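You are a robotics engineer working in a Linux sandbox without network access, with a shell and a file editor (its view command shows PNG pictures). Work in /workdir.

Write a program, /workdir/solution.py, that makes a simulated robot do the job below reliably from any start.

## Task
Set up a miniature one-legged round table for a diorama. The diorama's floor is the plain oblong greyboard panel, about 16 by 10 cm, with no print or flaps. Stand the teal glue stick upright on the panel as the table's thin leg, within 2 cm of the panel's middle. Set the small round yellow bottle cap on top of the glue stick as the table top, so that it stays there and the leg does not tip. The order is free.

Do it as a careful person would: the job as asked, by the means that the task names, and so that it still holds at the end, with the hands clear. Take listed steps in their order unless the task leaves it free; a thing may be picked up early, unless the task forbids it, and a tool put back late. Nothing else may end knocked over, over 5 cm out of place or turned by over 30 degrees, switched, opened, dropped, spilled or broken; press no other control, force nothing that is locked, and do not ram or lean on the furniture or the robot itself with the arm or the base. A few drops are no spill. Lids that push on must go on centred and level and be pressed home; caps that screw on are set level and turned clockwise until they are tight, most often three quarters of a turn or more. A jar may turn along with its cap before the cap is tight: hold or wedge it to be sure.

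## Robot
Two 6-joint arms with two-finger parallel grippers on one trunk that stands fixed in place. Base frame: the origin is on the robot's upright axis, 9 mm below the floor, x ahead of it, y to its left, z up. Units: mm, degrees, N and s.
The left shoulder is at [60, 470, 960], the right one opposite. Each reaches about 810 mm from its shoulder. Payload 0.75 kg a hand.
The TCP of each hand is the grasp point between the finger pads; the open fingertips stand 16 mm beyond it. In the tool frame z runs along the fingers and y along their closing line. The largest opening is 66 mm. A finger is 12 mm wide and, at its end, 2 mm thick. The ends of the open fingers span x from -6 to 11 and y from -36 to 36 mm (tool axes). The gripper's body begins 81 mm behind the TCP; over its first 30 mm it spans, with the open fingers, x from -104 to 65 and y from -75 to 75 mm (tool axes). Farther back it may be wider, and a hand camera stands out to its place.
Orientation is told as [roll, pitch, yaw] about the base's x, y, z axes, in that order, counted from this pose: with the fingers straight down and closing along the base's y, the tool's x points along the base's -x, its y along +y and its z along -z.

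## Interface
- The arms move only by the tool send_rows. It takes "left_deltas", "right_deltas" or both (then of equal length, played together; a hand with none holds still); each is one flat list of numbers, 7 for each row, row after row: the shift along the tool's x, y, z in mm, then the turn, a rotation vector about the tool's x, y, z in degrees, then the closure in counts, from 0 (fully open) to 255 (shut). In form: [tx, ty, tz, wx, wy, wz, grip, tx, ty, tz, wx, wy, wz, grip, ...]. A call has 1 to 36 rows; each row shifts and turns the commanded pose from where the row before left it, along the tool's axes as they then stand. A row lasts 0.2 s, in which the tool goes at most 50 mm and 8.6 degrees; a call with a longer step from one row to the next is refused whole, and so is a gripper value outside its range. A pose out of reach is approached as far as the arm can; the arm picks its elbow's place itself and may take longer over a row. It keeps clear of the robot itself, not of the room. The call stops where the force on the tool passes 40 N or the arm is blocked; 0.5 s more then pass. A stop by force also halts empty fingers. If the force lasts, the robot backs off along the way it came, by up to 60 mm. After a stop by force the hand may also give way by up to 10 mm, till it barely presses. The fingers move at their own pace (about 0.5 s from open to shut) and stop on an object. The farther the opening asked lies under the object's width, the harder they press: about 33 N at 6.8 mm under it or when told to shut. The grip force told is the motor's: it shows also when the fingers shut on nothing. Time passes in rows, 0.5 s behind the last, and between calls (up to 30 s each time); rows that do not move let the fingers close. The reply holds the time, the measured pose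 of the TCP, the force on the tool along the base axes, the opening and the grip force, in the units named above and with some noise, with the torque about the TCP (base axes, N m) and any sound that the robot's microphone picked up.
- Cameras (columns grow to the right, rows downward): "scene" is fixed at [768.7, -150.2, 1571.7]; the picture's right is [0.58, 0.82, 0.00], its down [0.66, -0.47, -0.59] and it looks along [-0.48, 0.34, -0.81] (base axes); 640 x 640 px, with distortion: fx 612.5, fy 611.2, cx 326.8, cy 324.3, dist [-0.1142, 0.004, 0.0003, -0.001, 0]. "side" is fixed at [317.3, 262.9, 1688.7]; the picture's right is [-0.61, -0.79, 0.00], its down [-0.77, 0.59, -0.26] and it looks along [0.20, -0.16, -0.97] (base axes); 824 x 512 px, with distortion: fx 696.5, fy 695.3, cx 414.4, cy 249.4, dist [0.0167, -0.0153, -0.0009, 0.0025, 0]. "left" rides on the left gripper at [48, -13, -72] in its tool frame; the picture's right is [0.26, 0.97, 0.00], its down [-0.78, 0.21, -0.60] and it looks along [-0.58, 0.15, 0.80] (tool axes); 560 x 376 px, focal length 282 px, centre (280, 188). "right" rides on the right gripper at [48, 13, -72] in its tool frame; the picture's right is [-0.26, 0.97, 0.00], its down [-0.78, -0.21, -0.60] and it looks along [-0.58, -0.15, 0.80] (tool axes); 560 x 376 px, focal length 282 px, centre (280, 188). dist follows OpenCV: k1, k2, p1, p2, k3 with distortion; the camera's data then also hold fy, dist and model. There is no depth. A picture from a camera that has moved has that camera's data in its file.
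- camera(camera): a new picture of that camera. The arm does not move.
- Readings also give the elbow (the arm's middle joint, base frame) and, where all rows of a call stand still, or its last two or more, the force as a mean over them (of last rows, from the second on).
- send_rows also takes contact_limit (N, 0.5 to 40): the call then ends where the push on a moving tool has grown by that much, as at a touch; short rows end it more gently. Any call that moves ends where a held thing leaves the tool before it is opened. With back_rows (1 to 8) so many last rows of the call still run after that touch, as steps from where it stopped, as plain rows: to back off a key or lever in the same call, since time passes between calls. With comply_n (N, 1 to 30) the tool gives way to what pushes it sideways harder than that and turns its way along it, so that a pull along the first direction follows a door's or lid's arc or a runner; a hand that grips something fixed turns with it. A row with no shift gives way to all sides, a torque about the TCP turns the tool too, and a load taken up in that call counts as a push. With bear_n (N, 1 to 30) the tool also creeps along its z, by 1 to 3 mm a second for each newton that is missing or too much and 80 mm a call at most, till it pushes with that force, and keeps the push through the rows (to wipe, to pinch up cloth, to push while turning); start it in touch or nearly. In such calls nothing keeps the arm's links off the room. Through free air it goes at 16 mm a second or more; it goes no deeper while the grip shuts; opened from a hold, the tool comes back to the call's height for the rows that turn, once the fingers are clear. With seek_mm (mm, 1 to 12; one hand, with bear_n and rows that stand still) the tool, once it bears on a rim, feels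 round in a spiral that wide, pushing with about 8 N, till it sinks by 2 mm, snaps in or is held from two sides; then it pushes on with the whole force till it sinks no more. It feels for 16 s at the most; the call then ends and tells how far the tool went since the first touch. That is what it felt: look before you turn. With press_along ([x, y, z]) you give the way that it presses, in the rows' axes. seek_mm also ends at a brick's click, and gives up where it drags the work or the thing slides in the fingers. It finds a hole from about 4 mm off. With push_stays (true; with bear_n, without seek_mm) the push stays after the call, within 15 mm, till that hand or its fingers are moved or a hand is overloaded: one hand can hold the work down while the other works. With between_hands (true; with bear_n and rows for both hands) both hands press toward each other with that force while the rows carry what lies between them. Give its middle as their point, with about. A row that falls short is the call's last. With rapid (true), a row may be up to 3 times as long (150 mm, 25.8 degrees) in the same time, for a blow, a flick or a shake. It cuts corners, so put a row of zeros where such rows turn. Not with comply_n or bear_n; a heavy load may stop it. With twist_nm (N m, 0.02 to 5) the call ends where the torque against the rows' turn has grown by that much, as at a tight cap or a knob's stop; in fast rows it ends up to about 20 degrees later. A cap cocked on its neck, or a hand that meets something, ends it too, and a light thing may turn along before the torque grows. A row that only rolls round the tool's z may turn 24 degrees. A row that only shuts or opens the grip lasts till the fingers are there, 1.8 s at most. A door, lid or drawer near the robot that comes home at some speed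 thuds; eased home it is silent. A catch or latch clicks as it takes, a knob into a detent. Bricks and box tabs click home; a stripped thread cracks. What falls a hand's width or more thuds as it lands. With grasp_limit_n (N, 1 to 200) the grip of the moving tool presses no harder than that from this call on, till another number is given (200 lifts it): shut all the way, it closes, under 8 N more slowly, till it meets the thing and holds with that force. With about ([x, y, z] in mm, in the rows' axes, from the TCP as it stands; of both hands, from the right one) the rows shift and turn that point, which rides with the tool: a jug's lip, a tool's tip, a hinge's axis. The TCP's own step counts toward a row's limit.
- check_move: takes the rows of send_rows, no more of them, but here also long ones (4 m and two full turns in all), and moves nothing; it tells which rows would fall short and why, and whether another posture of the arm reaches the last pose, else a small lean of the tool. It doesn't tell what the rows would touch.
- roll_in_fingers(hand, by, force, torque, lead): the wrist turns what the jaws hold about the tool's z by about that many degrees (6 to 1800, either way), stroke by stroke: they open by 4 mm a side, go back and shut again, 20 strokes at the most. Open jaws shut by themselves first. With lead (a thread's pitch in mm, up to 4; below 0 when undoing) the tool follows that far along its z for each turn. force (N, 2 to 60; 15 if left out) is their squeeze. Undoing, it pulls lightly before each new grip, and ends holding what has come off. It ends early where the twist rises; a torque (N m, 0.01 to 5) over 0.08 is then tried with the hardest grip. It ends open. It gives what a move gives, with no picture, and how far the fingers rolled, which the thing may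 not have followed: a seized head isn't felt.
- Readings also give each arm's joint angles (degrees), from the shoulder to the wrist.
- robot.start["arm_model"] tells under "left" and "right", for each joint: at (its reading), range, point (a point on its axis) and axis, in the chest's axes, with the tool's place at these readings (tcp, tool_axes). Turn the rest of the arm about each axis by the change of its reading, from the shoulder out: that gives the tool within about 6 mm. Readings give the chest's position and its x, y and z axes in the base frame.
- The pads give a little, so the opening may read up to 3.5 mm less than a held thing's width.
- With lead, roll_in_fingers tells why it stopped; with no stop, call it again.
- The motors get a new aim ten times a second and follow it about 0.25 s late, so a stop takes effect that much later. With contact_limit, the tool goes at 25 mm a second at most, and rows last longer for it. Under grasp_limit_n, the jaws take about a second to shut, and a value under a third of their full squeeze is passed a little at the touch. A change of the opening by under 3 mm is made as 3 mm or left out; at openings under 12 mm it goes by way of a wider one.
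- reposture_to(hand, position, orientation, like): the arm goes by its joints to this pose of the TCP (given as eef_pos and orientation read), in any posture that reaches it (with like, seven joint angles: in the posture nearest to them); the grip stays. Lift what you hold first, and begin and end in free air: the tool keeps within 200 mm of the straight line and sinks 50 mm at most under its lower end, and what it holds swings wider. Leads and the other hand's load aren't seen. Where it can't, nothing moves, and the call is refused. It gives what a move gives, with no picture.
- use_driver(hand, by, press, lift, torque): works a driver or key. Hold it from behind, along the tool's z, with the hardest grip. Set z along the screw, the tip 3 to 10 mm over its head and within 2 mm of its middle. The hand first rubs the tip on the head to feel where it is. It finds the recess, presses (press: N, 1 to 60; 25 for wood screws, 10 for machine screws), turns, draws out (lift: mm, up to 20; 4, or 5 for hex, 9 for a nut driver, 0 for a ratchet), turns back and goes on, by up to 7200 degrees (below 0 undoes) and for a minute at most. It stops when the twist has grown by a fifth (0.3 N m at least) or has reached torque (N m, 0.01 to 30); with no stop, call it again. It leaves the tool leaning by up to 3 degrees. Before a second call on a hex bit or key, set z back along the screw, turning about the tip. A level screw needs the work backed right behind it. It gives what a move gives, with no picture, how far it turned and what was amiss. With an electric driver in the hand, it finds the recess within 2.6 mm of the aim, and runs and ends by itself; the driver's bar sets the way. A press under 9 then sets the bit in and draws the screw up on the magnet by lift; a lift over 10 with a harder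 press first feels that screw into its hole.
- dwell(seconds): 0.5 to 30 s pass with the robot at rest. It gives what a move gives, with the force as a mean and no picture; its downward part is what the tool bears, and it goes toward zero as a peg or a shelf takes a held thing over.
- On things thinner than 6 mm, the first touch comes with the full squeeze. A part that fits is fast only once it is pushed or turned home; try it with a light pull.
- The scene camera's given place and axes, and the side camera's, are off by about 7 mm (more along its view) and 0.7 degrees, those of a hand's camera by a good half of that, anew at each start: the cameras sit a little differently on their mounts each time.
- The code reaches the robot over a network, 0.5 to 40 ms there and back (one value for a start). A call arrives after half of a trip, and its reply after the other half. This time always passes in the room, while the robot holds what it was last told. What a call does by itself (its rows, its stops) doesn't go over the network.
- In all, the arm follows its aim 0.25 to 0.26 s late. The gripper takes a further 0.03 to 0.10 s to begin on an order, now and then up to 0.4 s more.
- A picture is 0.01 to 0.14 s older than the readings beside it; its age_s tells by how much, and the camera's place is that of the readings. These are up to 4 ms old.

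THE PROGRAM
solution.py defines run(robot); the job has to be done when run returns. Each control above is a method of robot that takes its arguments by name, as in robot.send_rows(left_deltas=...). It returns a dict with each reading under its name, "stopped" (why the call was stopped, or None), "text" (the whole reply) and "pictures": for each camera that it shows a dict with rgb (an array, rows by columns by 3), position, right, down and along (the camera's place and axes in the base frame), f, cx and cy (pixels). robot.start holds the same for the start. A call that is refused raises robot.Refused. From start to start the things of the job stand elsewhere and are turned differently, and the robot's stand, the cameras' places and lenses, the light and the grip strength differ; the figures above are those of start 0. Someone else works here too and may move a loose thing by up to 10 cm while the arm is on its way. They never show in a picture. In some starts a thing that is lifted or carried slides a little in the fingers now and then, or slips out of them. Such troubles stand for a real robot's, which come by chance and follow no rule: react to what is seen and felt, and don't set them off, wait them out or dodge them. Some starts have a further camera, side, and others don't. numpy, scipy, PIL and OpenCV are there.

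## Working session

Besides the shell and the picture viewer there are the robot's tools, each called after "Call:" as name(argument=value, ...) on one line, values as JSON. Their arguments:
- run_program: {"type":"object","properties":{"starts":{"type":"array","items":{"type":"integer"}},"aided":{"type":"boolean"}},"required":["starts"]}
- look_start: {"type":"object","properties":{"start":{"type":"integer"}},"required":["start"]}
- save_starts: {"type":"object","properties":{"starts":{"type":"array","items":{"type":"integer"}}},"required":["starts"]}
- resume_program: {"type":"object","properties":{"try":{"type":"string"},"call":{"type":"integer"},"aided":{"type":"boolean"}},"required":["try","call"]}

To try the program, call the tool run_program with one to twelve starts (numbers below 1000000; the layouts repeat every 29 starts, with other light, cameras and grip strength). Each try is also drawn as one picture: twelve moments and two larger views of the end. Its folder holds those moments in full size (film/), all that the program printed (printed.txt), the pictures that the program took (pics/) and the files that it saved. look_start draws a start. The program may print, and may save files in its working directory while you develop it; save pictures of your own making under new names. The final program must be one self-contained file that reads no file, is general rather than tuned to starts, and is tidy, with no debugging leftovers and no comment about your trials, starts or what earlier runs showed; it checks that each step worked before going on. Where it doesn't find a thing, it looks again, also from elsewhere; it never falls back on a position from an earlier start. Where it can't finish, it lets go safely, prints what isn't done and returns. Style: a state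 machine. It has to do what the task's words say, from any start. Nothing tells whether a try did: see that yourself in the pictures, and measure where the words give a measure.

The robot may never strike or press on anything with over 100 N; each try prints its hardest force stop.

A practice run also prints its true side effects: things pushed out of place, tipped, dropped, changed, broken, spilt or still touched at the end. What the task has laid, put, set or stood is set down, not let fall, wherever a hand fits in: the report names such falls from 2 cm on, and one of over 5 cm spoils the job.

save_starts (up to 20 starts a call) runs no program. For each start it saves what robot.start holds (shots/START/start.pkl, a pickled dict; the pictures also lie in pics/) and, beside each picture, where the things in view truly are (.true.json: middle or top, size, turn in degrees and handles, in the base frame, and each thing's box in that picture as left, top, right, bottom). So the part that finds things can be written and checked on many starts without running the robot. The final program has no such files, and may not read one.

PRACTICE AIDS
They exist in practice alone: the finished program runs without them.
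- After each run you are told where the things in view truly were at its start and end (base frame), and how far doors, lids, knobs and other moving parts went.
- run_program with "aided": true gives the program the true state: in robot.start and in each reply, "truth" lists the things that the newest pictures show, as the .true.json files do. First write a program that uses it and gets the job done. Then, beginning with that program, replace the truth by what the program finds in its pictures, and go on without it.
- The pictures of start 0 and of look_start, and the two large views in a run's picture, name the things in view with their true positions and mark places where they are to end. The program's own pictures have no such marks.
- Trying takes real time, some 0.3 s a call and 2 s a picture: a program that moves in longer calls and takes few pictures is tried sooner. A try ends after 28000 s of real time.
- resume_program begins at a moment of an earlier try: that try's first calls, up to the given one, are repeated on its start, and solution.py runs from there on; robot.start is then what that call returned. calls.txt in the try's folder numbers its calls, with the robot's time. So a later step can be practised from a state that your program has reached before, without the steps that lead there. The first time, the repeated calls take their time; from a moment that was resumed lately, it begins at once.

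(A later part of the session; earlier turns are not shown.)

Call:
run_program(starts=[1179,1181,1182,1183,1184,1187,1214,1217,1222,1238,1273,1284])

```text
start 1179: the program ran to its end; ended at 146 s after 102 calls; force stops 0; side effects: none; picture: runs/027_start1179/film.png
truly, at the start (base frame, mm): glue stick middle [446.0, 154.0, 839.0], turned -73.0 degrees; greyboard panel middle [494.0, 44.0, 794.0], turned 107.0 degrees; lid middle [369.0, -190.0, 800.0], turned 92.0 degrees; lot stamp middle [417.0, 261.0, 831.0], turned -178.0 degrees; water bottle middle [326.0, 406.0, 900.0], turned 14.0 degrees; blank wall middle [616.0, -117.0, 794.0], turned to 0.0 degrees (shut 0.0, open 90.0)
truly, at the end (base frame, mm): glue stick middle [494.0, 45.0, 841.0], turned -89.0 degrees; greyboard panel middle [494.0, 44.0, 794.0], turned 107.0 degrees; lid middle [494.0, 44.0, 883.0], turned -158.0 degrees; water bottle middle [326.0, 406.0, 900.0], turned 14.0 degrees; lot stamp middle [417.0, 261.0, 831.0], turned -178.0 degrees; grey cord middle [486.0, -404.0, 795.0]; long lilac cover middle [528.0, -664.0, 946.0], turned 134.0 degrees; long lilac cover middle [532.0, -673.0, 972.0], turned 134.0 degrees; long lilac cover middle [527.0, -669.0, 953.0], turned 134.0 degrees; long lilac cover middle [526.0, -659.0, 929.0], turned 133.0 degrees; long lilac cover middle [529.0, -669.0, 955.0], turned 134.0 degrees; long lilac cover middle [527.0, -663.0, 938.0], turned 134.0 degrees; long lilac cover middle [527.0, -664.0, 941.0], turned 134.0 degrees; long lilac cover middle [524.0, -657.0, 922.0], turned 134.0 degrees; long lilac cover middle [532.0, -672.0, 967.0], turned 134.0 degrees; long lilac cover middle [531.0, -671.0, 962.0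], turned 134.0 degrees
truly, parts that move: blank wall turns from 0 (shut) to 90 (open) degrees: 0 at the start, 0 to 0 on the way, 0 at the end; blank wall turns from 0 (shut) to 90 (open) degrees: 0 at the start, 0 to 0 on the way, 0 at the end; blank wall turns from 0 (shut) to 90 (open) degrees: 0 at the start, 0 to 0 on the way, 0 at the end; tape roll turns from 0 (shut) to 360 (open) degrees: 0 at the start, 0 to 0 on the way, 0 at the end; blank wall turns from 0 (shut) to 90 (open) degrees: 0 at the start, 0 to 0 on the way, 0 at the end; blank wall turns from 0 (shut) to 90 (open) degrees: 0 at the start, 0 to 0 on the way, 0 at the end; blank wall turns from 0 (shut) to 90 (open) degrees: 0 at the start, 0 to 0 on the way, 0 at the end; blank wall turns from 0 (shut) to 90 (open) degrees: 0 at the start, 0 to 0 on the way, 0 at the end
Done: the stick stands 1 mm from the panel's middle with the cap on top.

start 1181: the program ran to its end; ended at 144 s after 95 calls; force stops 0; side effects: none; picture: runs/027_start1181/film.png
truly, at the start (base frame, mm): glue stick middle [525.0, -64.0, 850.0], turned -127.0 degrees; greyboard panel middle [522.0, -172.0, 806.0], turned 94.0 degrees; lid middle [454.0, -336.0, 812.0], turned 85.0 degrees; lot stamp middle [556.0, 106.0, 843.0], turned 175.0 degrees; blank wall middle [596.0, -154.0, 806.0], turned to 0.0 degrees (shut 0.0, open 90.0); water bottle middle [559.0, 302.0, 912.0], turned 36.0 degrees; tape roll middle [708.0, 41.0, 877.0], turned to 0.0 degrees (shut 0.0, open 360.0); blank wall middle [674.0, -102.0, 806.0], turned to 0.0 degrees (shut 0.0, open 90.0); grey cord middle [477.0, -447.0, 807.0]; greyboard blank middle [660.0, -167.0, 806.0], turned 79.0 degrees; tape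 dispenser middle [740.0, 36.0, 852.0], turned -7.0 degrees; blank wall middle [647.0, -232.0, 806.0], turned to 0.0 degrees (shut 0.0, open 90.0); blank wall middle [666.0, 275.0, 806.0], turned to 0.0 degrees (shut 0.0, open 90.0); blank wall middle [668.0, 275.0, 807.0], turned to 0.0 degrees (shut 0.0, open 90.0); tape strip end middle [788.0, 30.0, 888.0], turned -7.0 degrees; blank wall middle [669.0, 280.0, 809.0], turned to 0.0 degrees (shut 0.0, open 90.0)
truly, at the end (base frame, mm): glue stick middle [523.0, -170.0, 852.0], turned -144.0 degrees; greyboard panel middle [522.0, -172.0, 806.0], turned 94.0 degrees; lid middle [522.0, -171.0, 894.0], turned 125.0 degrees; water bottle middle [559.0, 302.0, 912.0], turned 36.0 degrees; grey cord middle [477.0, -447.0, 807.0]; long lilac cover middle [445.0, -696.0, 984.0], turned 127.0 degrees; long lilac cover middle [442.0, -687.0, 957.0], turned 127.0 degrees; long lilac cover middle [443.0, -692.0, 967.0], turned 127.0 degrees; long lilac cover middle [445.0, -695.0, 979.0], turned 127.0 degrees; long lilac cover middle [441.0, -692.0, 964.0], turned 128.0 degrees; long lilac cover middle [445.0, -694.0, 974.0], turned 127.0 degrees; long lilac cover middle [442.0, -686.0, 950.0], turned 127.0 degrees; long lilac cover middle [442.0, -687.0, 952.0], turned 127.0 degrees; long lilac cover middle [446.0, -693.0, 969.0], turned 127.0 degrees; long lilac cover middle [447.0, -699.0, 986.0], turned 127.0 degrees; long lilac cover middle [441.0, -682.0, 940.0], turned 127.0 degrees
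truly, parts that move: blank wall turns from 0 (shut) to 90 (open) degrees: 0 at the start, 0 to 0 on the way, 0 at the end; tape roll turns from 0 (shut) to 360 (open) degrees: 0 at the start, 0 to 0 on the way, 0 at the end; blank wall turns from 0 (shut) to 90 (open) degrees: 0 at the start, 0 to 0 on the way, 0 at the end; blank wall turns from 0 (shut) to 90 (open) degrees: 0 at the start, 0 to 0 on the way, 0 at the end; blank wall turns from 0 (shut) to 90 (open) degrees: 0 at the start, 0 to 0 on the way, 0 at the end; blank wall turns from 0 (shut) to 90 (open) degrees: 0 at the start, 0 to 0 on the way, 0 at the end; blank wall turns from 0 (shut) to 90 (open) degrees: 0 at the start, 0 to 0 on the way, 0 at the end; blank wall turns from 0 (shut) to 90 (open) degrees: 0 at the start, 0 to 0 on the way, 0 at the end
Done: the stick stands 2 mm from the panel's middle with the cap on top.

start 1182: the program ran to its end; ended at 134 s after 94 calls; force stops 0; side effects: none; picture: runs/027_start1182/film.png
truly, at the start (base frame, mm): glue stick middle [415.0, 234.0, 857.0], turned 85.0 degrees; greyboard panel middle [487.0, 131.0, 810.0], turned -156.0 degrees; lid middle [393.0, -93.0, 816.0], turned 93.0 degrees; lot stamp middle [433.0, 359.0, 847.0], turned -177.0 degrees; water bottle middle [449.0, 620.0, 916.0], turned -98.0 degrees; blank wall middle [659.0, 420.0, 810.0], turned to 0.0 degrees (shut 0.0, open 90.0); blank wall middle [660.0, 420.0, 811.0], turned to 0.0 degrees (shut 0.0, open 90.0); blank wall middle [661.0, 425.0, 813.0], turned to 0.0 degrees (shut 0.0, open 90.0); blank wall middle [662.0, 426.0, 814.0], turned to 0.0 degrees (shut 0.0, open 90.0); tape roll middle [733.0, 193.0, 881.0], turned to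 0.0 degrees (shut 0.0, open 360.0)
truly, at the end (base frame, mm): glue stick middle [488.0, 132.0, 859.0], turned 85.0 degrees; greyboard panel middle [487.0, 131.0, 810.0], turned -156.0 degrees; lid middle [487.0, 132.0, 903.0], turned 63.0 degrees; lot stamp middle [433.0, 359.0, 847.0], turned -177.0 degrees; long lilac cover middle [574.0, -573.0, 988.0], turned 135.0 degrees; long lilac cover middle [569.0, -569.0, 968.0], turned 135.0 degrees; long lilac cover middle [574.0, -572.0, 983.0], turned 135.0 degrees; long lilac cover middle [569.0, -564.0, 961.0], turned 135.0 degrees; long lilac cover middle [571.0, -569.0, 971.0], turned 135.0 degrees; long lilac cover middle [573.0, -571.0, 978.0], turned 135.0 degrees; long lilac cover middle [575.0, -574.0, 985.0], turned 134.0 degrees; long lilac cover middle [576.0, -575.0, 990.0], turned 135.0 degrees; long lilac cover middle [569.0, -564.0, 956.0], turned 135.0 degrees; long lilac cover middle [569.0, -563.0, 954.0], turned 135.0 degrees; long lilac cover middle [574.0, -569.0, 973.0], turned 135.0 degrees; long lilac cover middle [575.0, -573.0, 980.0], turned 135.0 degrees
truly, parts that move: blank wall turns from 0 (shut) to 90 (open) degrees: 0 at the start, 0 to 0 on the way, 0 at the end; blank wall turns from 0 (shut) to 90 (open) degrees: 0 at the start, 0 to 0 on the way, 0 at the end; blank wall turns from 0 (shut) to 90 (open) degrees: 0 at the start, 0 to 0 on the way, 0 at the end; blank wall turns from 0 (shut) to 90 (open) degrees: 0 at the start, 0 to 0 on the way, 0 at the end; tape roll turns from 0 (shut) to 360 (open) degrees: 0 at the start, 0 to 0 on the way, 0 at the end; blank wall turns from 0 (shut) to 90 (open) degrees: 0 at the start, 0 to 0 on the way, 0 at the end; blank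 wall turns from 0 (shut) to 90 (open) degrees: 0 at the start, 0 to 0 on the way, 0 at the end; blank wall turns from 0 (shut) to 90 (open) degrees: 0 at the start, 0 to 0 on the way, 0 at the end
Done: the stick stands 1 mm from the panel's middle with the cap on top.

start 1183: the program ran to its end; ended at 232 s after 157 calls; force stops 0; side effects: none; picture: runs/027_start1183/film.png
truly, at the start (base frame, mm): glue stick middle [353.0, 88.0, 821.0], turned 9.0 degrees; greyboard panel middle [442.0, 8.0, 810.0], turned 88.0 degrees; lid middle [366.0, -138.0, 816.0], turned 93.0 degrees; lot stamp middle [400.0, 315.0, 847.0], turned -177.0 degrees; grey cord middle [547.0, -364.0, 811.0]; blank wall middle [620.0, -56.0, 810.0], turned to 0.0 degrees (shut 0.0, open 90.0)
truly, at the end (base frame, mm): glue stick middle [442.0, 9.0, 861.0], turned 109.0 degrees; greyboard panel middle [442.0, 8.0, 810.0], turned 88.0 degrees; lid middle [427.0, -118.0, 816.0], turned 163.0 degrees; blank wall middle [620.0, -56.0, 810.0], turned to 0.0 degrees (shut 0.0, open 90.0); lot stamp middle [400.0, 315.0, 847.0], turned -177.0 degrees; blank wall middle [683.0, -126.0, 810.0], turned to 0.0 degrees (shut 0.0, open 90.0); greyboard blank middle [686.0, -60.0, 810.0], turned 87.0 degrees; grey cord middle [547.0, -364.0, 811.0]; water bottle middle [330.0, 575.0, 916.0], turned -174.0 degrees; blank wall middle [689.0, 6.0, 810.0], turned to 0.0 degrees (shut 0.0, open 90.0); tape dispenser middle [727.0, -233.0, 856.0], turned 9.0 degrees; blank wall middle [752.0, -63.0, 810.0], turned to 0.0 degrees (shut 0.0, open 90.0); tape roll middle [702.0, 153.0, 881.0], turned to 0.0 degrees (shut 0.0, open 360.0); tape dispenser middle [734.0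, 154.0, 856.0], turned 1.0 degrees
truly, parts that move: blank wall turns from 0 (shut) to 90 (open) degrees: 0 at the start, 0 to 0 on the way, 0 at the end; blank wall turns from 0 (shut) to 90 (open) degrees: 0 at the start, 0 to 0 on the way, 0 at the end; blank wall turns from 0 (shut) to 90 (open) degrees: 0 at the start, 0 to 0 on the way, 0 at the end; blank wall turns from 0 (shut) to 90 (open) degrees: 0 at the start, 0 to 0 on the way, 0 at the end; tape roll turns from 0 (shut) to 360 (open) degrees: 0 at the start, 0 to 0 on the way, 0 at the end; blank wall turns from 0 (shut) to 90 (open) degrees: 0 at the start, 0 to 0 on the way, 0 at the end; blank wall turns from 0 (shut) to 90 (open) degrees: 0 at the start, 0 to 0 on the way, 0 at the end; blank wall turns from 0 (shut) to 90 (open) degrees: 0 at the start, 0 to 0 on the way, 0 at the end
Setback in APPROACH: the glue stick is not seen where it was
Not done: the cap is not set level on the stick.

start 1184: the program ran to its end; ended at 169 s after 127 calls; force stops 0; side effects: none; picture: runs/027_start1184/film.png
truly, at the start (base frame, mm): glue stick middle [460.0, 218.0, 847.0], turned 84.0 degrees; greyboard panel middle [509.0, -127.0, 802.0], turned 5.0 degrees; lid middle [505.0, -216.0, 807.0], turned 86.0 degrees; water bottle middle [533.0, 322.0, 907.0], turned -139.0 degrees; lot stamp middle [592.0, 229.0, 838.0], turned 176.0 degrees; blank wall middle [636.0, -100.0, 802.0], turned to 0.0 degrees (shut 0.0, open 90.0); grey cord middle [527.0, -396.0, 803.0]; blank wall middle [691.0, -176.0, 802.0], turned to 0.0 degrees (shut 0.0, open 90.0); greyboard blank middle [702.0, -111.0, 802.0], turned 80.0 degrees; blank wall middle [712.0, -46.0, 802.0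], turned to 0.0 degrees (shut 0.0, open 90.0)
truly, at the end (base frame, mm): glue stick middle [509.0, -127.0, 849.0], turned -15.0 degrees; greyboard panel middle [509.0, -127.0, 802.0], turned 5.0 degrees; lid middle [509.0, -127.0, 891.0], turned 77.0 degrees; water bottle middle [533.0, 322.0, 907.0], turned -139.0 degrees; grey cord middle [527.0, -396.0, 803.0]; long lilac cover middle [503.0, -646.0, 980.0], turned 129.0 degrees; long lilac cover middle [500.0, -637.0, 953.0], turned 129.0 degrees; long lilac cover middle [499.0, -642.0, 960.0], turned 129.0 degrees; long lilac cover middle [501.0, -642.0, 963.0], turned 129.0 degrees; long lilac cover middle [503.0, -646.0, 975.0], turned 129.0 degrees; long lilac cover middle [502.0, -645.0, 970.0], turned 129.0 degrees; long lilac cover middle [499.0, -636.0, 946.0], turned 129.0 degrees; long lilac cover middle [499.0, -637.0, 948.0], turned 129.0 degrees; long lilac cover middle [504.0, -648.0, 977.0], turned 128.0 degrees; long lilac cover middle [498.0, -632.0, 936.0], turned 128.0 degrees; long lilac cover middle [505.0, -649.0, 982.0], turned 129.0 degrees
truly, parts that move: blank wall turns from 0 (shut) to 90 (open) degrees: 0 at the start, 0 to 0 on the way, 0 at the end; blank wall turns from 0 (shut) to 90 (open) degrees: 0 at the start, 0 to 0 on the way, 0 at the end; blank wall turns from 0 (shut) to 90 (open) degrees: 0 at the start, 0 to 0 on the way, 0 at the end; blank wall turns from 0 (shut) to 90 (open) degrees: 0 at the start, 0 to 0 on the way, 0 at the end; tape roll turns from 0 (shut) to 360 (open) degrees: 0 at the start, 0 to 0 on the way, 0 at the end; blank wall turns from 0 (shut) to 90 (open) degrees: 0 at the start, 0 to 0 on the way, 0 at the end; blank wall turns from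 0 (shut) to 90 (open) degrees: 0 at the start, 0 to 0 on the way, 0 at the end; blank wall turns from 0 (shut) to 90 (open) degrees: 0 at the start, 0 to 0 on the way, 0 at the end
Done: the stick stands 0 mm from the panel's middle with the cap on top.

start 1187: the program ran to its end; ended at 147 s after 101 calls; force stops 0; side effects: none; picture: runs/027_start1187/film.png
truly, at the start (base frame, mm): glue stick middle [462.0, 163.0, 848.0], turned 3.0 degrees; greyboard panel middle [547.0, -16.0, 802.0], turned 125.0 degrees; lid middle [511.0, -157.0, 807.0], turned 86.0 degrees; water bottle middle [507.0, 336.0, 907.0], turned -76.0 degrees; lot stamp middle [600.0, 288.0, 838.0], turned 176.0 degrees; blank wall middle [695.0, 283.0, 802.0], turned to 0.0 degrees (shut 0.0, open 90.0); blank wall middle [696.0, 284.0, 803.0], turned to 0.0 degrees (shut 0.0, open 90.0); blank wall middle [697.0, 289.0, 805.0], turned to 0.0 degrees (shut 0.0, open 90.0); blank wall middle [698.0, 290.0, 806.0], turned to 0.0 degrees (shut 0.0, open 90.0)
truly, at the end (base frame, mm): glue stick middle [548.0, -18.0, 850.0], turned -8.0 degrees; greyboard panel middle [547.0, -16.0, 802.0], turned 125.0 degrees; lid middle [547.0, -18.0, 893.0], turned 157.0 degrees; water bottle middle [507.0, 336.0, 907.0], turned -76.0 degrees; lot stamp middle [600.0, 288.0, 838.0], turned 176.0 degrees; grey cord middle [573.0, -463.0, 803.0]; long lilac cover middle [498.0, -685.0, 953.0], turned 128.0 degrees; long lilac cover middle [501.0, -694.0, 980.0], turned 128.0 degrees; long lilac cover middle [497.0, -689.0, 960.0], turned 129.0 degrees; long lilac cover middle [499.0, -689.0, 963.0], turned 128.0 degrees; long lilac cover middle [498.0, -683.0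, 946.0], turned 129.0 degrees; long lilac cover middle [496.0, -680.0, 936.0], turned 128.0 degrees; long lilac cover middle [498.0, -684.0, 948.0], turned 129.0 degrees; long lilac cover middle [501.0, -693.0, 975.0], turned 129.0 degrees; long lilac cover middle [501.0, -692.0, 970.0], turned 129.0 degrees; long lilac cover middle [495.0, -678.0, 929.0], turned 128.0 degrees
truly, parts that move: blank wall turns from 0 (shut) to 90 (open) degrees: 0 at the start, 0 to 0 on the way, 0 at the end; blank wall turns from 0 (shut) to 90 (open) degrees: 0 at the start, 0 to 0 on the way, 0 at the end; blank wall turns from 0 (shut) to 90 (open) degrees: 0 at the start, 0 to 0 on the way, 0 at the end; blank wall turns from 0 (shut) to 90 (open) degrees: 0 at the start, 0 to 0 on the way, 0 at the end; tape roll turns from 0 (shut) to 360 (open) degrees: 0 at the start, 0 to 0 on the way, 0 at the end; blank wall turns from 0 (shut) to 90 (open) degrees: 0 at the start, 0 to 0 on the way, 0 at the end; blank wall turns from 0 (shut) to 90 (open) degrees: 0 at the start, 0 to 0 on the way, 0 at the end; blank wall turns from 0 (shut) to 90 (open) degrees: 0 at the start, 0 to 0 on the way, 0 at the end
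Done: the stick stands 1 mm from the panel's middle with the cap on top.

start 1214: the program ran to its end; ended at 307 s after 162 calls; force stops 0; side effects: none; picture: runs/027_start1214/film.png
truly, at the start (base frame, mm): glue stick middle [589.0, 20.0, 813.0], turned 74.0 degrees; greyboard panel middle [497.0, -71.0, 802.0], turned 175.0 degrees; lid middle [566.0, -241.0, 807.0], turned 87.0 degrees; water bottle middle [593.0, 512.0, 907.0], turned 42.0 degrees; grey cord middle [646.0, -379.0, 803.0]; blank wall middle [699.0, -95.0, 802.0], turned to 0.0 degrees (shut 0.0, open 90.0); long lilac cover middle [559.0, -615.0, 896.0], turned 129.0 degrees; long lilac cover middle [559.0, -615.0, 893.0], turned 129.0 degrees; long lilac cover middle [560.0, -621.0, 910.0], turned 129.0 degrees; long lilac cover middle [560.0, -623.0, 917.0], turned 129.0 degrees; long lilac cover middle [557.0, -608.0, 874.0], turned 129.0 degrees; long lilac cover middle [559.0, -612.0, 884.0], turned 129.0 degrees; long lilac cover middle [561.0, -625.0, 922.0], turned 128.0 degrees; long lilac cover middle [561.0, -608.0, 876.0], turned 129.0 degrees; long lilac cover middle [561.0, -623.0, 915.0], turned 129.0 degrees; long lilac cover middle [558.0, -620.0, 903.0], turned 129.0 degrees
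truly, at the end (base frame, mm): glue stick middle [499.0, -71.0, 852.0], turned 79.0 degrees; greyboard panel middle [497.0, -71.0, 802.0], turned 175.0 degrees; lid middle [497.0, -70.0, 897.0], turned 115.0 degrees; water bottle middle [593.0, 512.0, 907.0], turned 42.0 degrees; long lilac cover middle [568.0, -642.0, 980.0], turned 129.0 degrees; long lilac cover middle [565.0, -633.0, 953.0], turned 129.0 degrees; long lilac cover middle [564.0, -638.0, 960.0], turned 130.0 degrees; long lilac cover middle [566.0, -638.0, 963.0], turned 129.0 degrees; long lilac cover middle [569.0, -642.0, 975.0], turned 129.0 degrees; long lilac cover middle [568.0, -641.0, 970.0], turned 129.0 degrees; long lilac cover middle [565.0, -632.0, 946.0], turned 129.0 degrees; long lilac cover middle [565.0, -633.0, 948.0], turned 129.0 degrees; long lilac cover middle [563.0, -628.0, 936.0], turned 129.0 degrees; long lilac cover middle [564.0, -636.0, 951.0], turned 129.0 degrees; long lilac cover middle [565.0, -639.0, 958.0], turned 129.0 degrees; long lilac cover middle [569.0, -644.0, 977.0], turned 129.0 degrees
truly, parts that move: blank wall turns from 0 (shut) to 90 (open) degrees: 0 at the start, 0 to 0 on the way, 0 at the end; blank wall turns from 0 (shut) to 90 (open) degrees: 0 at the start, 0 to 0 on the way, 0 at the end; blank wall turns from 0 (shut) to 90 (open) degrees: 0 at the start, 0 to 0 on the way, 0 at the end; tape roll turns from 0 (shut) to 360 (open) degrees: 0 at the start, 0 to 0 on the way, 0 at the end; blank wall turns from 0 (shut) to 90 (open) degrees: 0 at the start, 0 to 0 on the way, 0 at the end; blank wall turns from 0 (shut) to 90 (open) degrees: 0 at the start, 0 to 0 on the way, 0 at the end; blank wall turns from 0 (shut) to 90 (open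) degrees: 0 at the start, 0 to 0 on the way, 0 at the end; blank wall turns from 0 (shut) to 90 (open) degrees: 0 at the start, 0 to 0 on the way, 0 at the end
Done: the stick stands 0 mm from the panel's middle with the cap on top.

start 1217: the program ran to its end; ended at 472 s after 199 calls; force stops 0; side effects: none; picture: runs/027_start1217/film.png
truly, at the start (base frame, mm): glue stick middle [556.0, 43.0, 821.0], turned 141.0 degrees; greyboard panel middle [411.0, -26.0, 810.0], turned 50.0 degrees; lid middle [510.0, -237.0, 816.0], turned 85.0 degrees; grey cord middle [545.0, -409.0, 811.0]; blank wall middle [644.0, -131.0, 810.0], turned to 0.0 degrees (shut 0.0, open 90.0); water bottle middle [615.0, 440.0, 916.0], turned -122.0 degrees; blank wall middle [696.0, -208.0, 810.0], turned to 0.0 degrees (shut 0.0, open 90.0); greyboard blank middle [708.0, -144.0, 810.0], turned 79.0 degrees; tape dispenser middle [725.0, -321.0, 856.0], turned 1.0 degrees; blank wall middle [721.0, -79.0, 810.0], turned to 0.0 degrees (shut 0.0, open 90.0); long lilac cover middle [488.0, -640.0, 882.0], turned 128.0 degrees; long lilac cover middle [491.0, -640.0, 885.0], turned 128.0 degrees; long lilac cover middle [491.0, -632.0, 863.0], turned 128.0 degrees; long lilac cover middle [490.0, -636.0, 870.0], turned 127.0 degrees; long lilac cover middle [489.0, -647.0, 904.0], turned 128.0 degrees; long lilac cover middle [492.0, -636.0, 873.0], turned 128.0 degrees
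truly, at the end (base frame, mm): glue stick middle [418.0, -28.0, 859.0], turned 68.0 degrees; greyboard panel middle [411.0, -26.0, 810.0], turned 50.0 degrees; lid middle [418.0, -29.0, 903.0], turned 128.0 degrees; water bottle middle [615.0, 440.0, 916.0], turned -122.0 degrees; grey cord middle [545.0, -409.0, 811.0]; long lilac cover middle [498.0, -674.0, 988.0], turned 127.0 degrees; long lilac cover middle [495.0, -665.0, 961.0], turned 127.0 degrees; long lilac cover middle [494.0, -670.0, 968.0], turned 128.0 degrees; long lilac cover middle [496.0, -670.0, 971.0], turned 127.0 degrees; long lilac cover middle [499.0, -674.0, 983.0], turned 128.0 degrees; long lilac cover middle [498.0, -673.0, 978.0], turned 128.0 degrees; long lilac cover middle [495.0, -664.0, 954.0], turned 128.0 degrees; long lilac cover middle [495.0, -665.0, 956.0], turned 128.0 degrees; long lilac cover middle [494.0, -660.0, 944.0], turned 127.0 degrees; long lilac cover middle [499.0, -676.0, 985.0], turned 127.0 degrees; long lilac cover middle [500.0, -677.0, 990.0], turned 128.0 degrees
truly, parts that move: blank wall turns from 0 (shut) to 90 (open) degrees: 0 at the start, 0 to 0 on the way, 0 at the end; blank wall turns from 0 (shut) to 90 (open) degrees: 0 at the start, 0 to 0 on the way, 0 at the end; blank wall turns from 0 (shut) to 90 (open) degrees: 0 at the start, 0 to 0 on the way, 0 at the end; blank wall turns from 0 (shut) to 90 (open) degrees: 0 at the start, 0 to 0 on the way, 0 at the end; blank wall turns from 0 (shut) to 90 (open) degrees: 0 at the start, 0 to 0 on the way, 0 at the end; tape roll turns from 0 (shut) to 360 (open) degrees: 0 at the start, 0 to 0 on the way, 0 at the end; blank wall turns from 0 (shut) to 90 (open) degrees: 0 at the start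, 0 to 0 on the way, 0 at the end; blank wall turns from 0 (shut) to 90 (open) degrees: 0 at the start, 0 to 0 on the way, 0 at the end
Setback in GRASP: the right arm was stopped (stopped in row 5 (right hand): the held thing left the tool; the commanded pose is now the measured one)
Done: the stick stands 7 mm from the panel's middle with the cap on top.

start 1222: the program ran to its end; ended at 410 s after 225 calls; force stops 0; side effects: none; picture: runs/027_start1222/film.png
truly, at the start (base frame, mm): glue stick middle [426.0, 151.0, 815.0], turned 63.0 degrees; greyboard panel middle [551.0, 79.0, 804.0], turned 78.0 degrees; lid middle [502.0, -196.0, 810.0], turned 93.0 degrees; lot stamp middle [540.0, 256.0, 841.0], turned -177.0 degrees; blank wall middle [620.0, -60.0, 804.0], turned to 0.0 degrees (shut 0.0, open 90.0); water bottle middle [503.0, 489.0, 910.0], turned 20.0 degrees; grey cord middle [528.0, -360.0, 805.0]; tape roll middle [704.0, 148.0, 875.0], turned to 0.0 degrees (shut 0.0, open 360.0); blank wall middle [629.0, 375.0, 804.0], turned to 0.0 degrees (shut 0.0, open 90.0); blank wall middle [630.0, 375.0, 805.0], turned to 0.0 degrees (shut 0.0, open 90.0); blank wall middle [631.0, 380.0, 807.0], turned to 0.0 degrees (shut 0.0, open 90.0); blank wall middle [632.0, 381.0, 808.0], turned to 0.0 degrees (shut 0.0, open 90.0); blank wall middle [682.0, -130.0, 804.0], turned to 0.0 degrees (shut 0.0, open 90.0); greyboard blank middle [686.0, -64.0, 804.0], turned 87.0 degrees; blank wall middle [690.0, 2.0, 804.0], turned to 0.0 degrees (shut 0.0, open 90.0); tape dispenser middle [736.0, 149.0, 850.0], turned 1.0 degrees
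truly, at the end (base frame, mm): glue stick middle [556.0, 78.0, 853.0], turned 138.0 degrees; greyboard panel middle [551.0, 79.0, 804.0], turned 78.0 degrees; lid middle [556.0, 78.0, 898.0], turned 87.0 degrees; water bottle middle [503.0, 489.0, 910.0], turned 20.0 degrees; grey cord middle [528.0, -360.0, 805.0]; lot stamp middle [540.0, 256.0, 841.0], turned -177.0 degrees; long lilac cover middle [542.0, -605.0, 938.0], turned 135.0 degrees; long lilac cover middle [540.0, -603.0, 931.0], turned 135.0 degrees; long lilac cover middle [539.0, -601.0, 924.0], turned 135.0 degrees; long lilac cover middle [543.0, -604.0, 934.0], turned 135.0 degrees; long lilac cover middle [538.0, -600.0, 919.0], turned 135.0 degrees; long lilac cover middle [539.0, -604.0, 926.0], turned 135.0 degrees; long lilac cover middle [539.0, -601.0, 922.0], turned 135.0 degrees; long lilac cover middle [539.0, -599.0, 917.0], turned 135.0 degrees; long lilac cover middle [537.0, -598.0, 912.0], turned 135.0 degrees; long lilac cover middle [537.0, -598.0, 910.0], turned 135.0 degrees
truly, parts that move: blank wall turns from 0 (shut) to 90 (open) degrees: 0 at the start, 0 to 0 on the way, 0 at the end; tape roll turns from 0 (shut) to 360 (open) degrees: 0 at the start, 0 to 0 on the way, 0 at the end; blank wall turns from 0 (shut) to 90 (open) degrees: 0 at the start, 0 to 0 on the way, 0 at the end; blank wall turns from 0 (shut) to 90 (open) degrees: 0 at the start, 0 to 0 on the way, 0 at the end; blank wall turns from 0 (shut) to 90 (open) degrees: 0 at the start, 0 to 0 on the way, 0 at the end; blank wall turns from 0 (shut) to 90 (open) degrees: 0 at the start, 0 to 0 on the way, 0 at the end; blank wall turns from 0 (shut) to 90 (open) degrees: 0 at the start, 0 to 0 on the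 way, 0 at the end; blank wall turns from 0 (shut) to 90 (open) degrees: 0 at the start, 0 to 0 on the way, 0 at the end
Setback in APPROACH: the glue stick is not seen where it was
Setback in CARRY: the left arm was stopped (stopped in row 10 (left hand): the held thing left the tool; the commanded pose is now the measured one)
Done: the stick stands 6 mm from the panel's middle with the cap on top.

start 1238: the program ran to its end; ended at 621 s after 291 calls; force stops 0; side effects: none; picture: runs/027_start1238/film.png
truly, at the start (base frame, mm): glue stick middle [467.0, 250.0, 815.0], turned 85.0 degrees; greyboard panel middle [495.0, 76.0, 805.0], turned 113.0 degrees; lid middle [449.0, -144.0, 810.0], turned 95.0 degrees; lot stamp middle [469.0, 310.0, 841.0], turned -175.0 degrees; blank wall middle [607.0, 373.0, 804.0], turned to 0.0 degrees (shut 0.0, open 90.0); blank wall middle [608.0, 374.0, 806.0], turned to 0.0 degrees (shut 0.0, open 90.0); blank wall middle [608.0, 379.0, 807.0], turned to 0.0 degrees (shut 0.0, open 90.0); blank wall middle [609.0, 380.0, 809.0], turned to 0.0 degrees (shut 0.0, open 90.0); blank wall middle [616.0, -62.0, 804.0], turned to 0.0 degrees (shut 0.0, open 90.0); tape roll middle [691.0, 150.0, 876.0], turned to 0.0 degrees (shut 0.0, open 360.0); grey cord middle [530.0, -321.0, 806.0]; water bottle middle [368.0, 589.0, 910.0], turned -27.0 degrees; blank wall middle [687.0, 328.0, 807.0], turned to 0.0 degrees (shut 0.0, open 90.0); blank wall middle [686.0, 324.0, 804.0], turned to 0.0 degrees (shut 0.0, open 90.0); blank wall middle [688.0, 330.0, 809.0], turned to 0.0 degrees (shut 0.0, open 90.0); blank wall middle [689.0, 326.0, 806.0], turned to 0.0 degrees (shut 0.0, open 90.0)
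truly, at the end (base frame, mm): glue stick middle [504.0, 79.0, 857.0], turned 44.0 degrees; greyboard panel middle [495.0, 76.0, 805.0], turned 113.0 degrees; lid middle [503.0, 80.0, 904.0], turned 120.0 degrees; lot stamp middle [469.0, 310.0, 841.0], turned -175.0 degrees; water bottle middle [368.0, 589.0, 910.0], turned -27.0 degrees; grey cord middle [530.0, -321.0, 806.0]; long lilac cover middle [569.0, -624.0, 985.0], turned 138.0 degrees
truly, parts that move: blank wall turns from 0 (shut) to 90 (open) degrees: 0 at the start, 0 to 0 on the way, 0 at the end; blank wall turns from 0 (shut) to 90 (open) degrees: 0 at the start, 0 to 0 on the way, 0 at the end; blank wall turns from 0 (shut) to 90 (open) degrees: 0 at the start, 0 to 0 on the way, 0 at the end; blank wall turns from 0 (shut) to 90 (open) degrees: 0 at the start, 0 to 0 on the way, 0 at the end; blank wall turns from 0 (shut) to 90 (open) degrees: 0 at the start, 0 to 0 on the way, 0 at the end; tape roll turns from 0 (shut) to 360 (open) degrees: 0 at the start, 0 to 0 on the way, 0 at the end; blank wall turns from 0 (shut) to 90 (open) degrees: 0 at the start, 0 to 0 on the way, 0 at the end; blank wall turns from 0 (shut) to 90 (open) degrees: 0 at the start, 0 to 0 on the way, 0 at the end
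Setback in APPROACH: the glue stick is not seen where it was
Setback in CARRY: the left arm was stopped (stopped in row 5 (left hand): the held thing left the tool; the commanded pose is now the measured one)
Done: the stick stands 10 mm from the panel's middle with the cap on top.

start 1273: the program ran to its end; ended at 148 s after 94 calls; force stops 0; side effects: none; picture: runs/027_start1273/film.png
truly, at the start (base frame, mm): glue stick middle [470.0, 190.0, 807.0], turned -100.0 degrees; greyboard panel middle [450.0, 68.0, 796.0], turned 80.0 degrees; lid middle [490.0, -199.0, 801.0], turned 89.0 degrees; lot stamp middle [559.0, 250.0, 832.0], turned 179.0 degrees; water bottle middle [545.0, 392.0, 901.0], turned 117.0 degrees; blank wall middle [616.0, -82.0, 796.0], turned to 0.0 degrees (shut 0.0, open 90.0)
truly, at the end (base frame, mm): glue stick middle [450.0, 65.0, 849.0], turned 110.0 degrees; greyboard panel middle [450.0, 68.0, 796.0], turned 80.0 degrees; lid middle [449.0, 64.0, 898.0], turned -171.0 degrees; water bottle middle [545.0, 392.0, 901.0], turned 117.0 degrees; lot stamp middle [559.0, 250.0, 832.0], turned 179.0 degrees; long lilac cover middle [506.0, -634.0, 974.0], turned 131.0 degrees; grey cord middle [541.0, -362.0, 797.0]; long lilac cover middle [506.0, -633.0, 969.0], turned 131.0 degrees; long lilac cover middle [502.0, -625.0, 947.0], turned 131.0 degrees; long lilac cover middle [501.0, -630.0, 954.0], turned 132.0 degrees; long lilac cover middle [503.0, -630.0, 957.0], turned 131.0 degrees; long lilac cover middle [505.0, -632.0, 964.0], turned 131.0 degrees; long lilac cover middle [508.0, -636.0, 976.0], turned 131.0 degrees; long lilac cover middle [507.0, -635.0, 971.0], turned 131.0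 degrees; long lilac cover middle [506.0, -630.0, 959.0], turned 131.0 degrees; long lilac cover middle [502.0, -625.0, 942.0], turned 131.0 degrees
truly, parts that move: blank wall turns from 0 (shut) to 90 (open) degrees: 0 at the start, 0 to 0 on the way, 0 at the end; blank wall turns from 0 (shut) to 90 (open) degrees: 0 at the start, 0 to 0 on the way, 0 at the end; blank wall turns from 0 (shut) to 90 (open) degrees: 0 at the start, 0 to 0 on the way, 0 at the end; blank wall turns from 0 (shut) to 90 (open) degrees: 0 at the start, 0 to 0 on the way, 0 at the end; blank wall turns from 0 (shut) to 90 (open) degrees: 0 at the start, 0 to 0 on the way, 0 at the end; tape roll turns from 0 (shut) to 360 (open) degrees: 0 at the start, 0 to 0 on the way, 0 at the end; blank wall turns from 0 (shut) to 90 (open) degrees: 0 at the start, 0 to 0 on the way, 0 at the end; blank wall turns from 0 (shut) to 90 (open) degrees: 0 at the start, 0 to 0 on the way, 0 at the end
Done: the stick stands 0 mm from the panel's middle with the cap on top.

start 1284: the program ran to its end; ended at 298 s after 148 calls; force stops 0; side effects: none; picture: runs/027_start1284/film.png
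truly, at the start (base frame, mm): glue stick middle [503.0, 80.0, 817.0], turned 119.0 degrees; greyboard panel middle [447.0, -178.0, 807.0], turned -155.0 degrees; lid middle [473.0, -326.0, 812.0], turned 83.0 degrees; lot stamp middle [584.0, 114.0, 843.0], turned 173.0 degrees; grey cord middle [523.0, -449.0, 808.0]; water bottle middle [505.0, 291.0, 912.0], turned 49.0 degrees; long lilac cover middle [451.0, -671.0, 934.0], turned 126.0 degrees; long lilac cover middle [453.0, -673.0, 941.0], turned 125.0 degrees; blank wall middle [619.0, -149.0, 807.0], turned to 0.0 degrees (shut 0.0, open 90.0); long lilac cover middle [451.0, -669.0, 927.0], turned 125.0 degrees; long lilac cover middle [450.0, -668.0, 922.0], turned 126.0 degrees; long lilac cover middle [449.0, -666.0, 915.0], turned 126.0 degrees; long lilac cover middle [448.0, -660.0, 901.0], turned 126.0 degrees; long lilac cover middle [454.0, -678.0, 958.0], turned 126.0 degrees; long lilac cover middle [450.0, -667.0, 920.0], turned 126.0 degrees; long lilac cover middle [450.0, -669.0, 924.0], turned 125.0 degrees
truly, at the end (base frame, mm): glue stick middle [448.0, -180.0, 854.0], turned 56.0 degrees; greyboard panel middle [447.0, -178.0, 807.0], turned -155.0 degrees; lid middle [447.0, -180.0, 897.0], turned 89.0 degrees; water bottle middle [505.0, 291.0, 912.0], turned 49.0 degrees; grey cord middle [523.0, -449.0, 808.0]; long lilac cover middle [457.0, -688.0, 985.0], turned 126.0 degrees; long lilac cover middle [454.0, -678.0, 958.0], turned 126.0 degrees; long lilac cover middle [453.0, -683.0, 965.0], turned 126.0 degrees; long lilac cover middle [455.0, -683.0, 968.0], turned 126.0 degrees; long lilac cover middle [457.0, -687.0, 980.0], turned 126.0 degrees; long lilac cover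 middle [456.0, -686.0, 975.0], turned 126.0 degrees; long lilac cover middle [454.0, -677.0, 951.0], turned 126.0 degrees; long lilac cover middle [454.0, -678.0, 953.0], turned 126.0 degrees; long lilac cover middle [453.0, -673.0, 941.0], turned 125.0 degrees; long lilac cover middle [458.0, -684.0, 970.0], turned 126.0 degrees; long lilac cover middle [458.0, -689.0, 982.0], turned 125.0 degrees
truly, parts that move: blank wall turns from 0 (shut) to 90 (open) degrees: 0 at the start, 0 to 0 on the way, 0 at the end; blank wall turns from 0 (shut) to 90 (open) degrees: 0 at the start, 0 to 0 on the way, 0 at the end; blank wall turns from 0 (shut) to 90 (open) degrees: 0 at the start, 0 to 0 on the way, 0 at the end; blank wall turns from 0 (shut) to 90 (open) degrees: 0 at the start, 0 to 0 on the way, 0 at the end; blank wall turns from 0 (shut) to 90 (open) degrees: 0 at the start, 0 to 0 on the way, 0 at the end; blank wall turns from 0 (shut) to 90 (open) degrees: 0 at the start, 0 to 0 on the way, 0 at the end; blank wall turns from 0 (shut) to 90 (open) degrees: 0 at the start, 0 to 0 on the way, 0 at the end; blank wall turns from 0 (shut) to 90 (open) degrees: 0 at the start, 0 to 0 on the way, 0 at the end
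Done: the stick stands 2 mm from the panel's middle with the cap on top.
```

```bash
cd /workdir; ls runs/027_start1183; cat runs/027_start1183/printed.txt; cat runs/027_start1183/calls.txt | cut -c1-200 | head -170
```

```text
calls.txt
film
film.png
pics
printed.txt
solution.py
Setback in APPROACH: the glue stick is not seen where it was
Not done: the cap is not set level on the stick.
1 3.7 s reposture_to
2 4.6 s reposture_to
3 8.1 s send_rows
4 11.3 s send_rows
5 11.3 s camera
6 11.5 s camera
7 12.8 s camera
8 13.8 s camera
9 20.7 s send_rows
10 22.9 s send_rows
11 27.9 s send_rows
12 27.9 s camera
13 29.8 s send_rows
14 29.9 s camera
15 30.6 s camera
16 31.3 s camera
17 31.4 s camera
18 32.9 s camera
19 33.7 s send_rows
20 35.1 s send_rows
21 35.8 s reposture_to
22 36.6 s send_rows
23 38.0 s send_rows
24 39.0 s reposture_to
25 44.0 s send_rows
26 44.0 s camera
27 44.2 s camera
28 45.5 s camera
29 47.2 s camera
30 62.8 s send_rows
31 62.8 s camera
32 65.3 s send_rows
33 65.4 s camera
34 67.5 s send_rows
35 69.1 s send_rows
36 69.8 s send_rows
37 71.8 s send_rows
38 71.8 s camera
39 73.8 s send_rows
40 81.6 s send_rows
41 81.6 s camera
42 82.4 s camera
43 82.5 s camera
44 83.9 s camera
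45 88.9 s send_rows
46 88.9 s camera
47 90.6 s send_rows
48 91.4 s send_rows
49 92.1 s send_rows
50 92.9 s send_rows
51 93.6 s send_rows
52 94.4 s send_rows
53 95.1 s send_rows
54 97.5 s send_rows
55 100.3 s send_rows
56 107.7 s send_rows
57 107.7 s camera
58 107.8 s camera
59 109.3 s camera
60 111.0 s camera
61 121.2 s send_rows
62 121.2 s camera
63 123.0 s send_rows
64 123.1 s camera
65 125.1 s send_rows
66 126.4 s send_rows
67 127.2 s send_rows
68 129.1 s send_rows
69 129.2 s camera
70 131.1 s send_rows
71 135.8 s send_rows
72 135.9 s camera
73 136.5 s camera
74 136.6 s camera
75 138.1 s camera
76 141.4 s send_rows
77 141.4 s camera
78 142.0 s camera
79 142.1 s camera
80 143.5 s camera
81 146.3 s send_rows
82 146.3 s camera
83 147.0 s camera
84 147.1 s camera
85 148.6 s camera
86 151.9 s send_rows
87 151.9 s camera
88 152.6 s camera
89 152.7 s camera
90 154.2 s camera
91 157.0 s send_rows
92 157.1 s camera
93 157.8 s camera
94 157.9 s camera
95 159.4 s camera
96 162.7 s send_rows
97 162.7 s camera
98 163.4 s camera
99 163.5 s camera
100 165.0 s camera
101 167.9 s send_rows
102 167.9 s camera
103 168.6 s camera
104 168.7 s camera
105 170.1 s camera
106 173.4 s send_rows
107 173.4 s camera
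108 174.1 s camera
109 174.2 s camera
110 175.6 s camera
111 178.4 s send_rows
112 178.4 s camera
113 179.0 s camera
114 179.1 s camera
115 180.4 s camera
116 183.6 s send_rows
117 183.7 s camera
118 184.3 s camera
119 184.4 s camera
120 185.8 s camera
121 188.6 s send_rows
122 188.6 s camera
123 189.3 s camera
124 189.4 s camera
125 190.9 s camera
126 194.1 s send_rows
127 194.1 s camera
128 194.7 s camera
129 194.8 s camera
130 196.3 s camera
131 199.1 s send_rows
132 199.2 s camera
133 199.8 s camera
134 200.0 s camera
135 201.3 s camera
136 204.6 s send_rows
137 204.6 s camera
138 205.3 s camera
139 205.4 s camera
140 206.8 s camera
141 209.6 s send_rows
142 209.6 s camera
143 210.2 s camera
144 210.3 s camera
145 211.8 s camera
146 215.1 s send_rows
147 215.2 s camera
148 215.8 s camera
149 215.9 s camera
150 217.3 s camera
151 225.1 s send_rows
152 225.8 s send_rows
153 227.2 s send_rows
154 228.0 s reposture_to
155 228.7 s send_rows
156 230.7 s send_rows
157 231.9 s reposture_to
```

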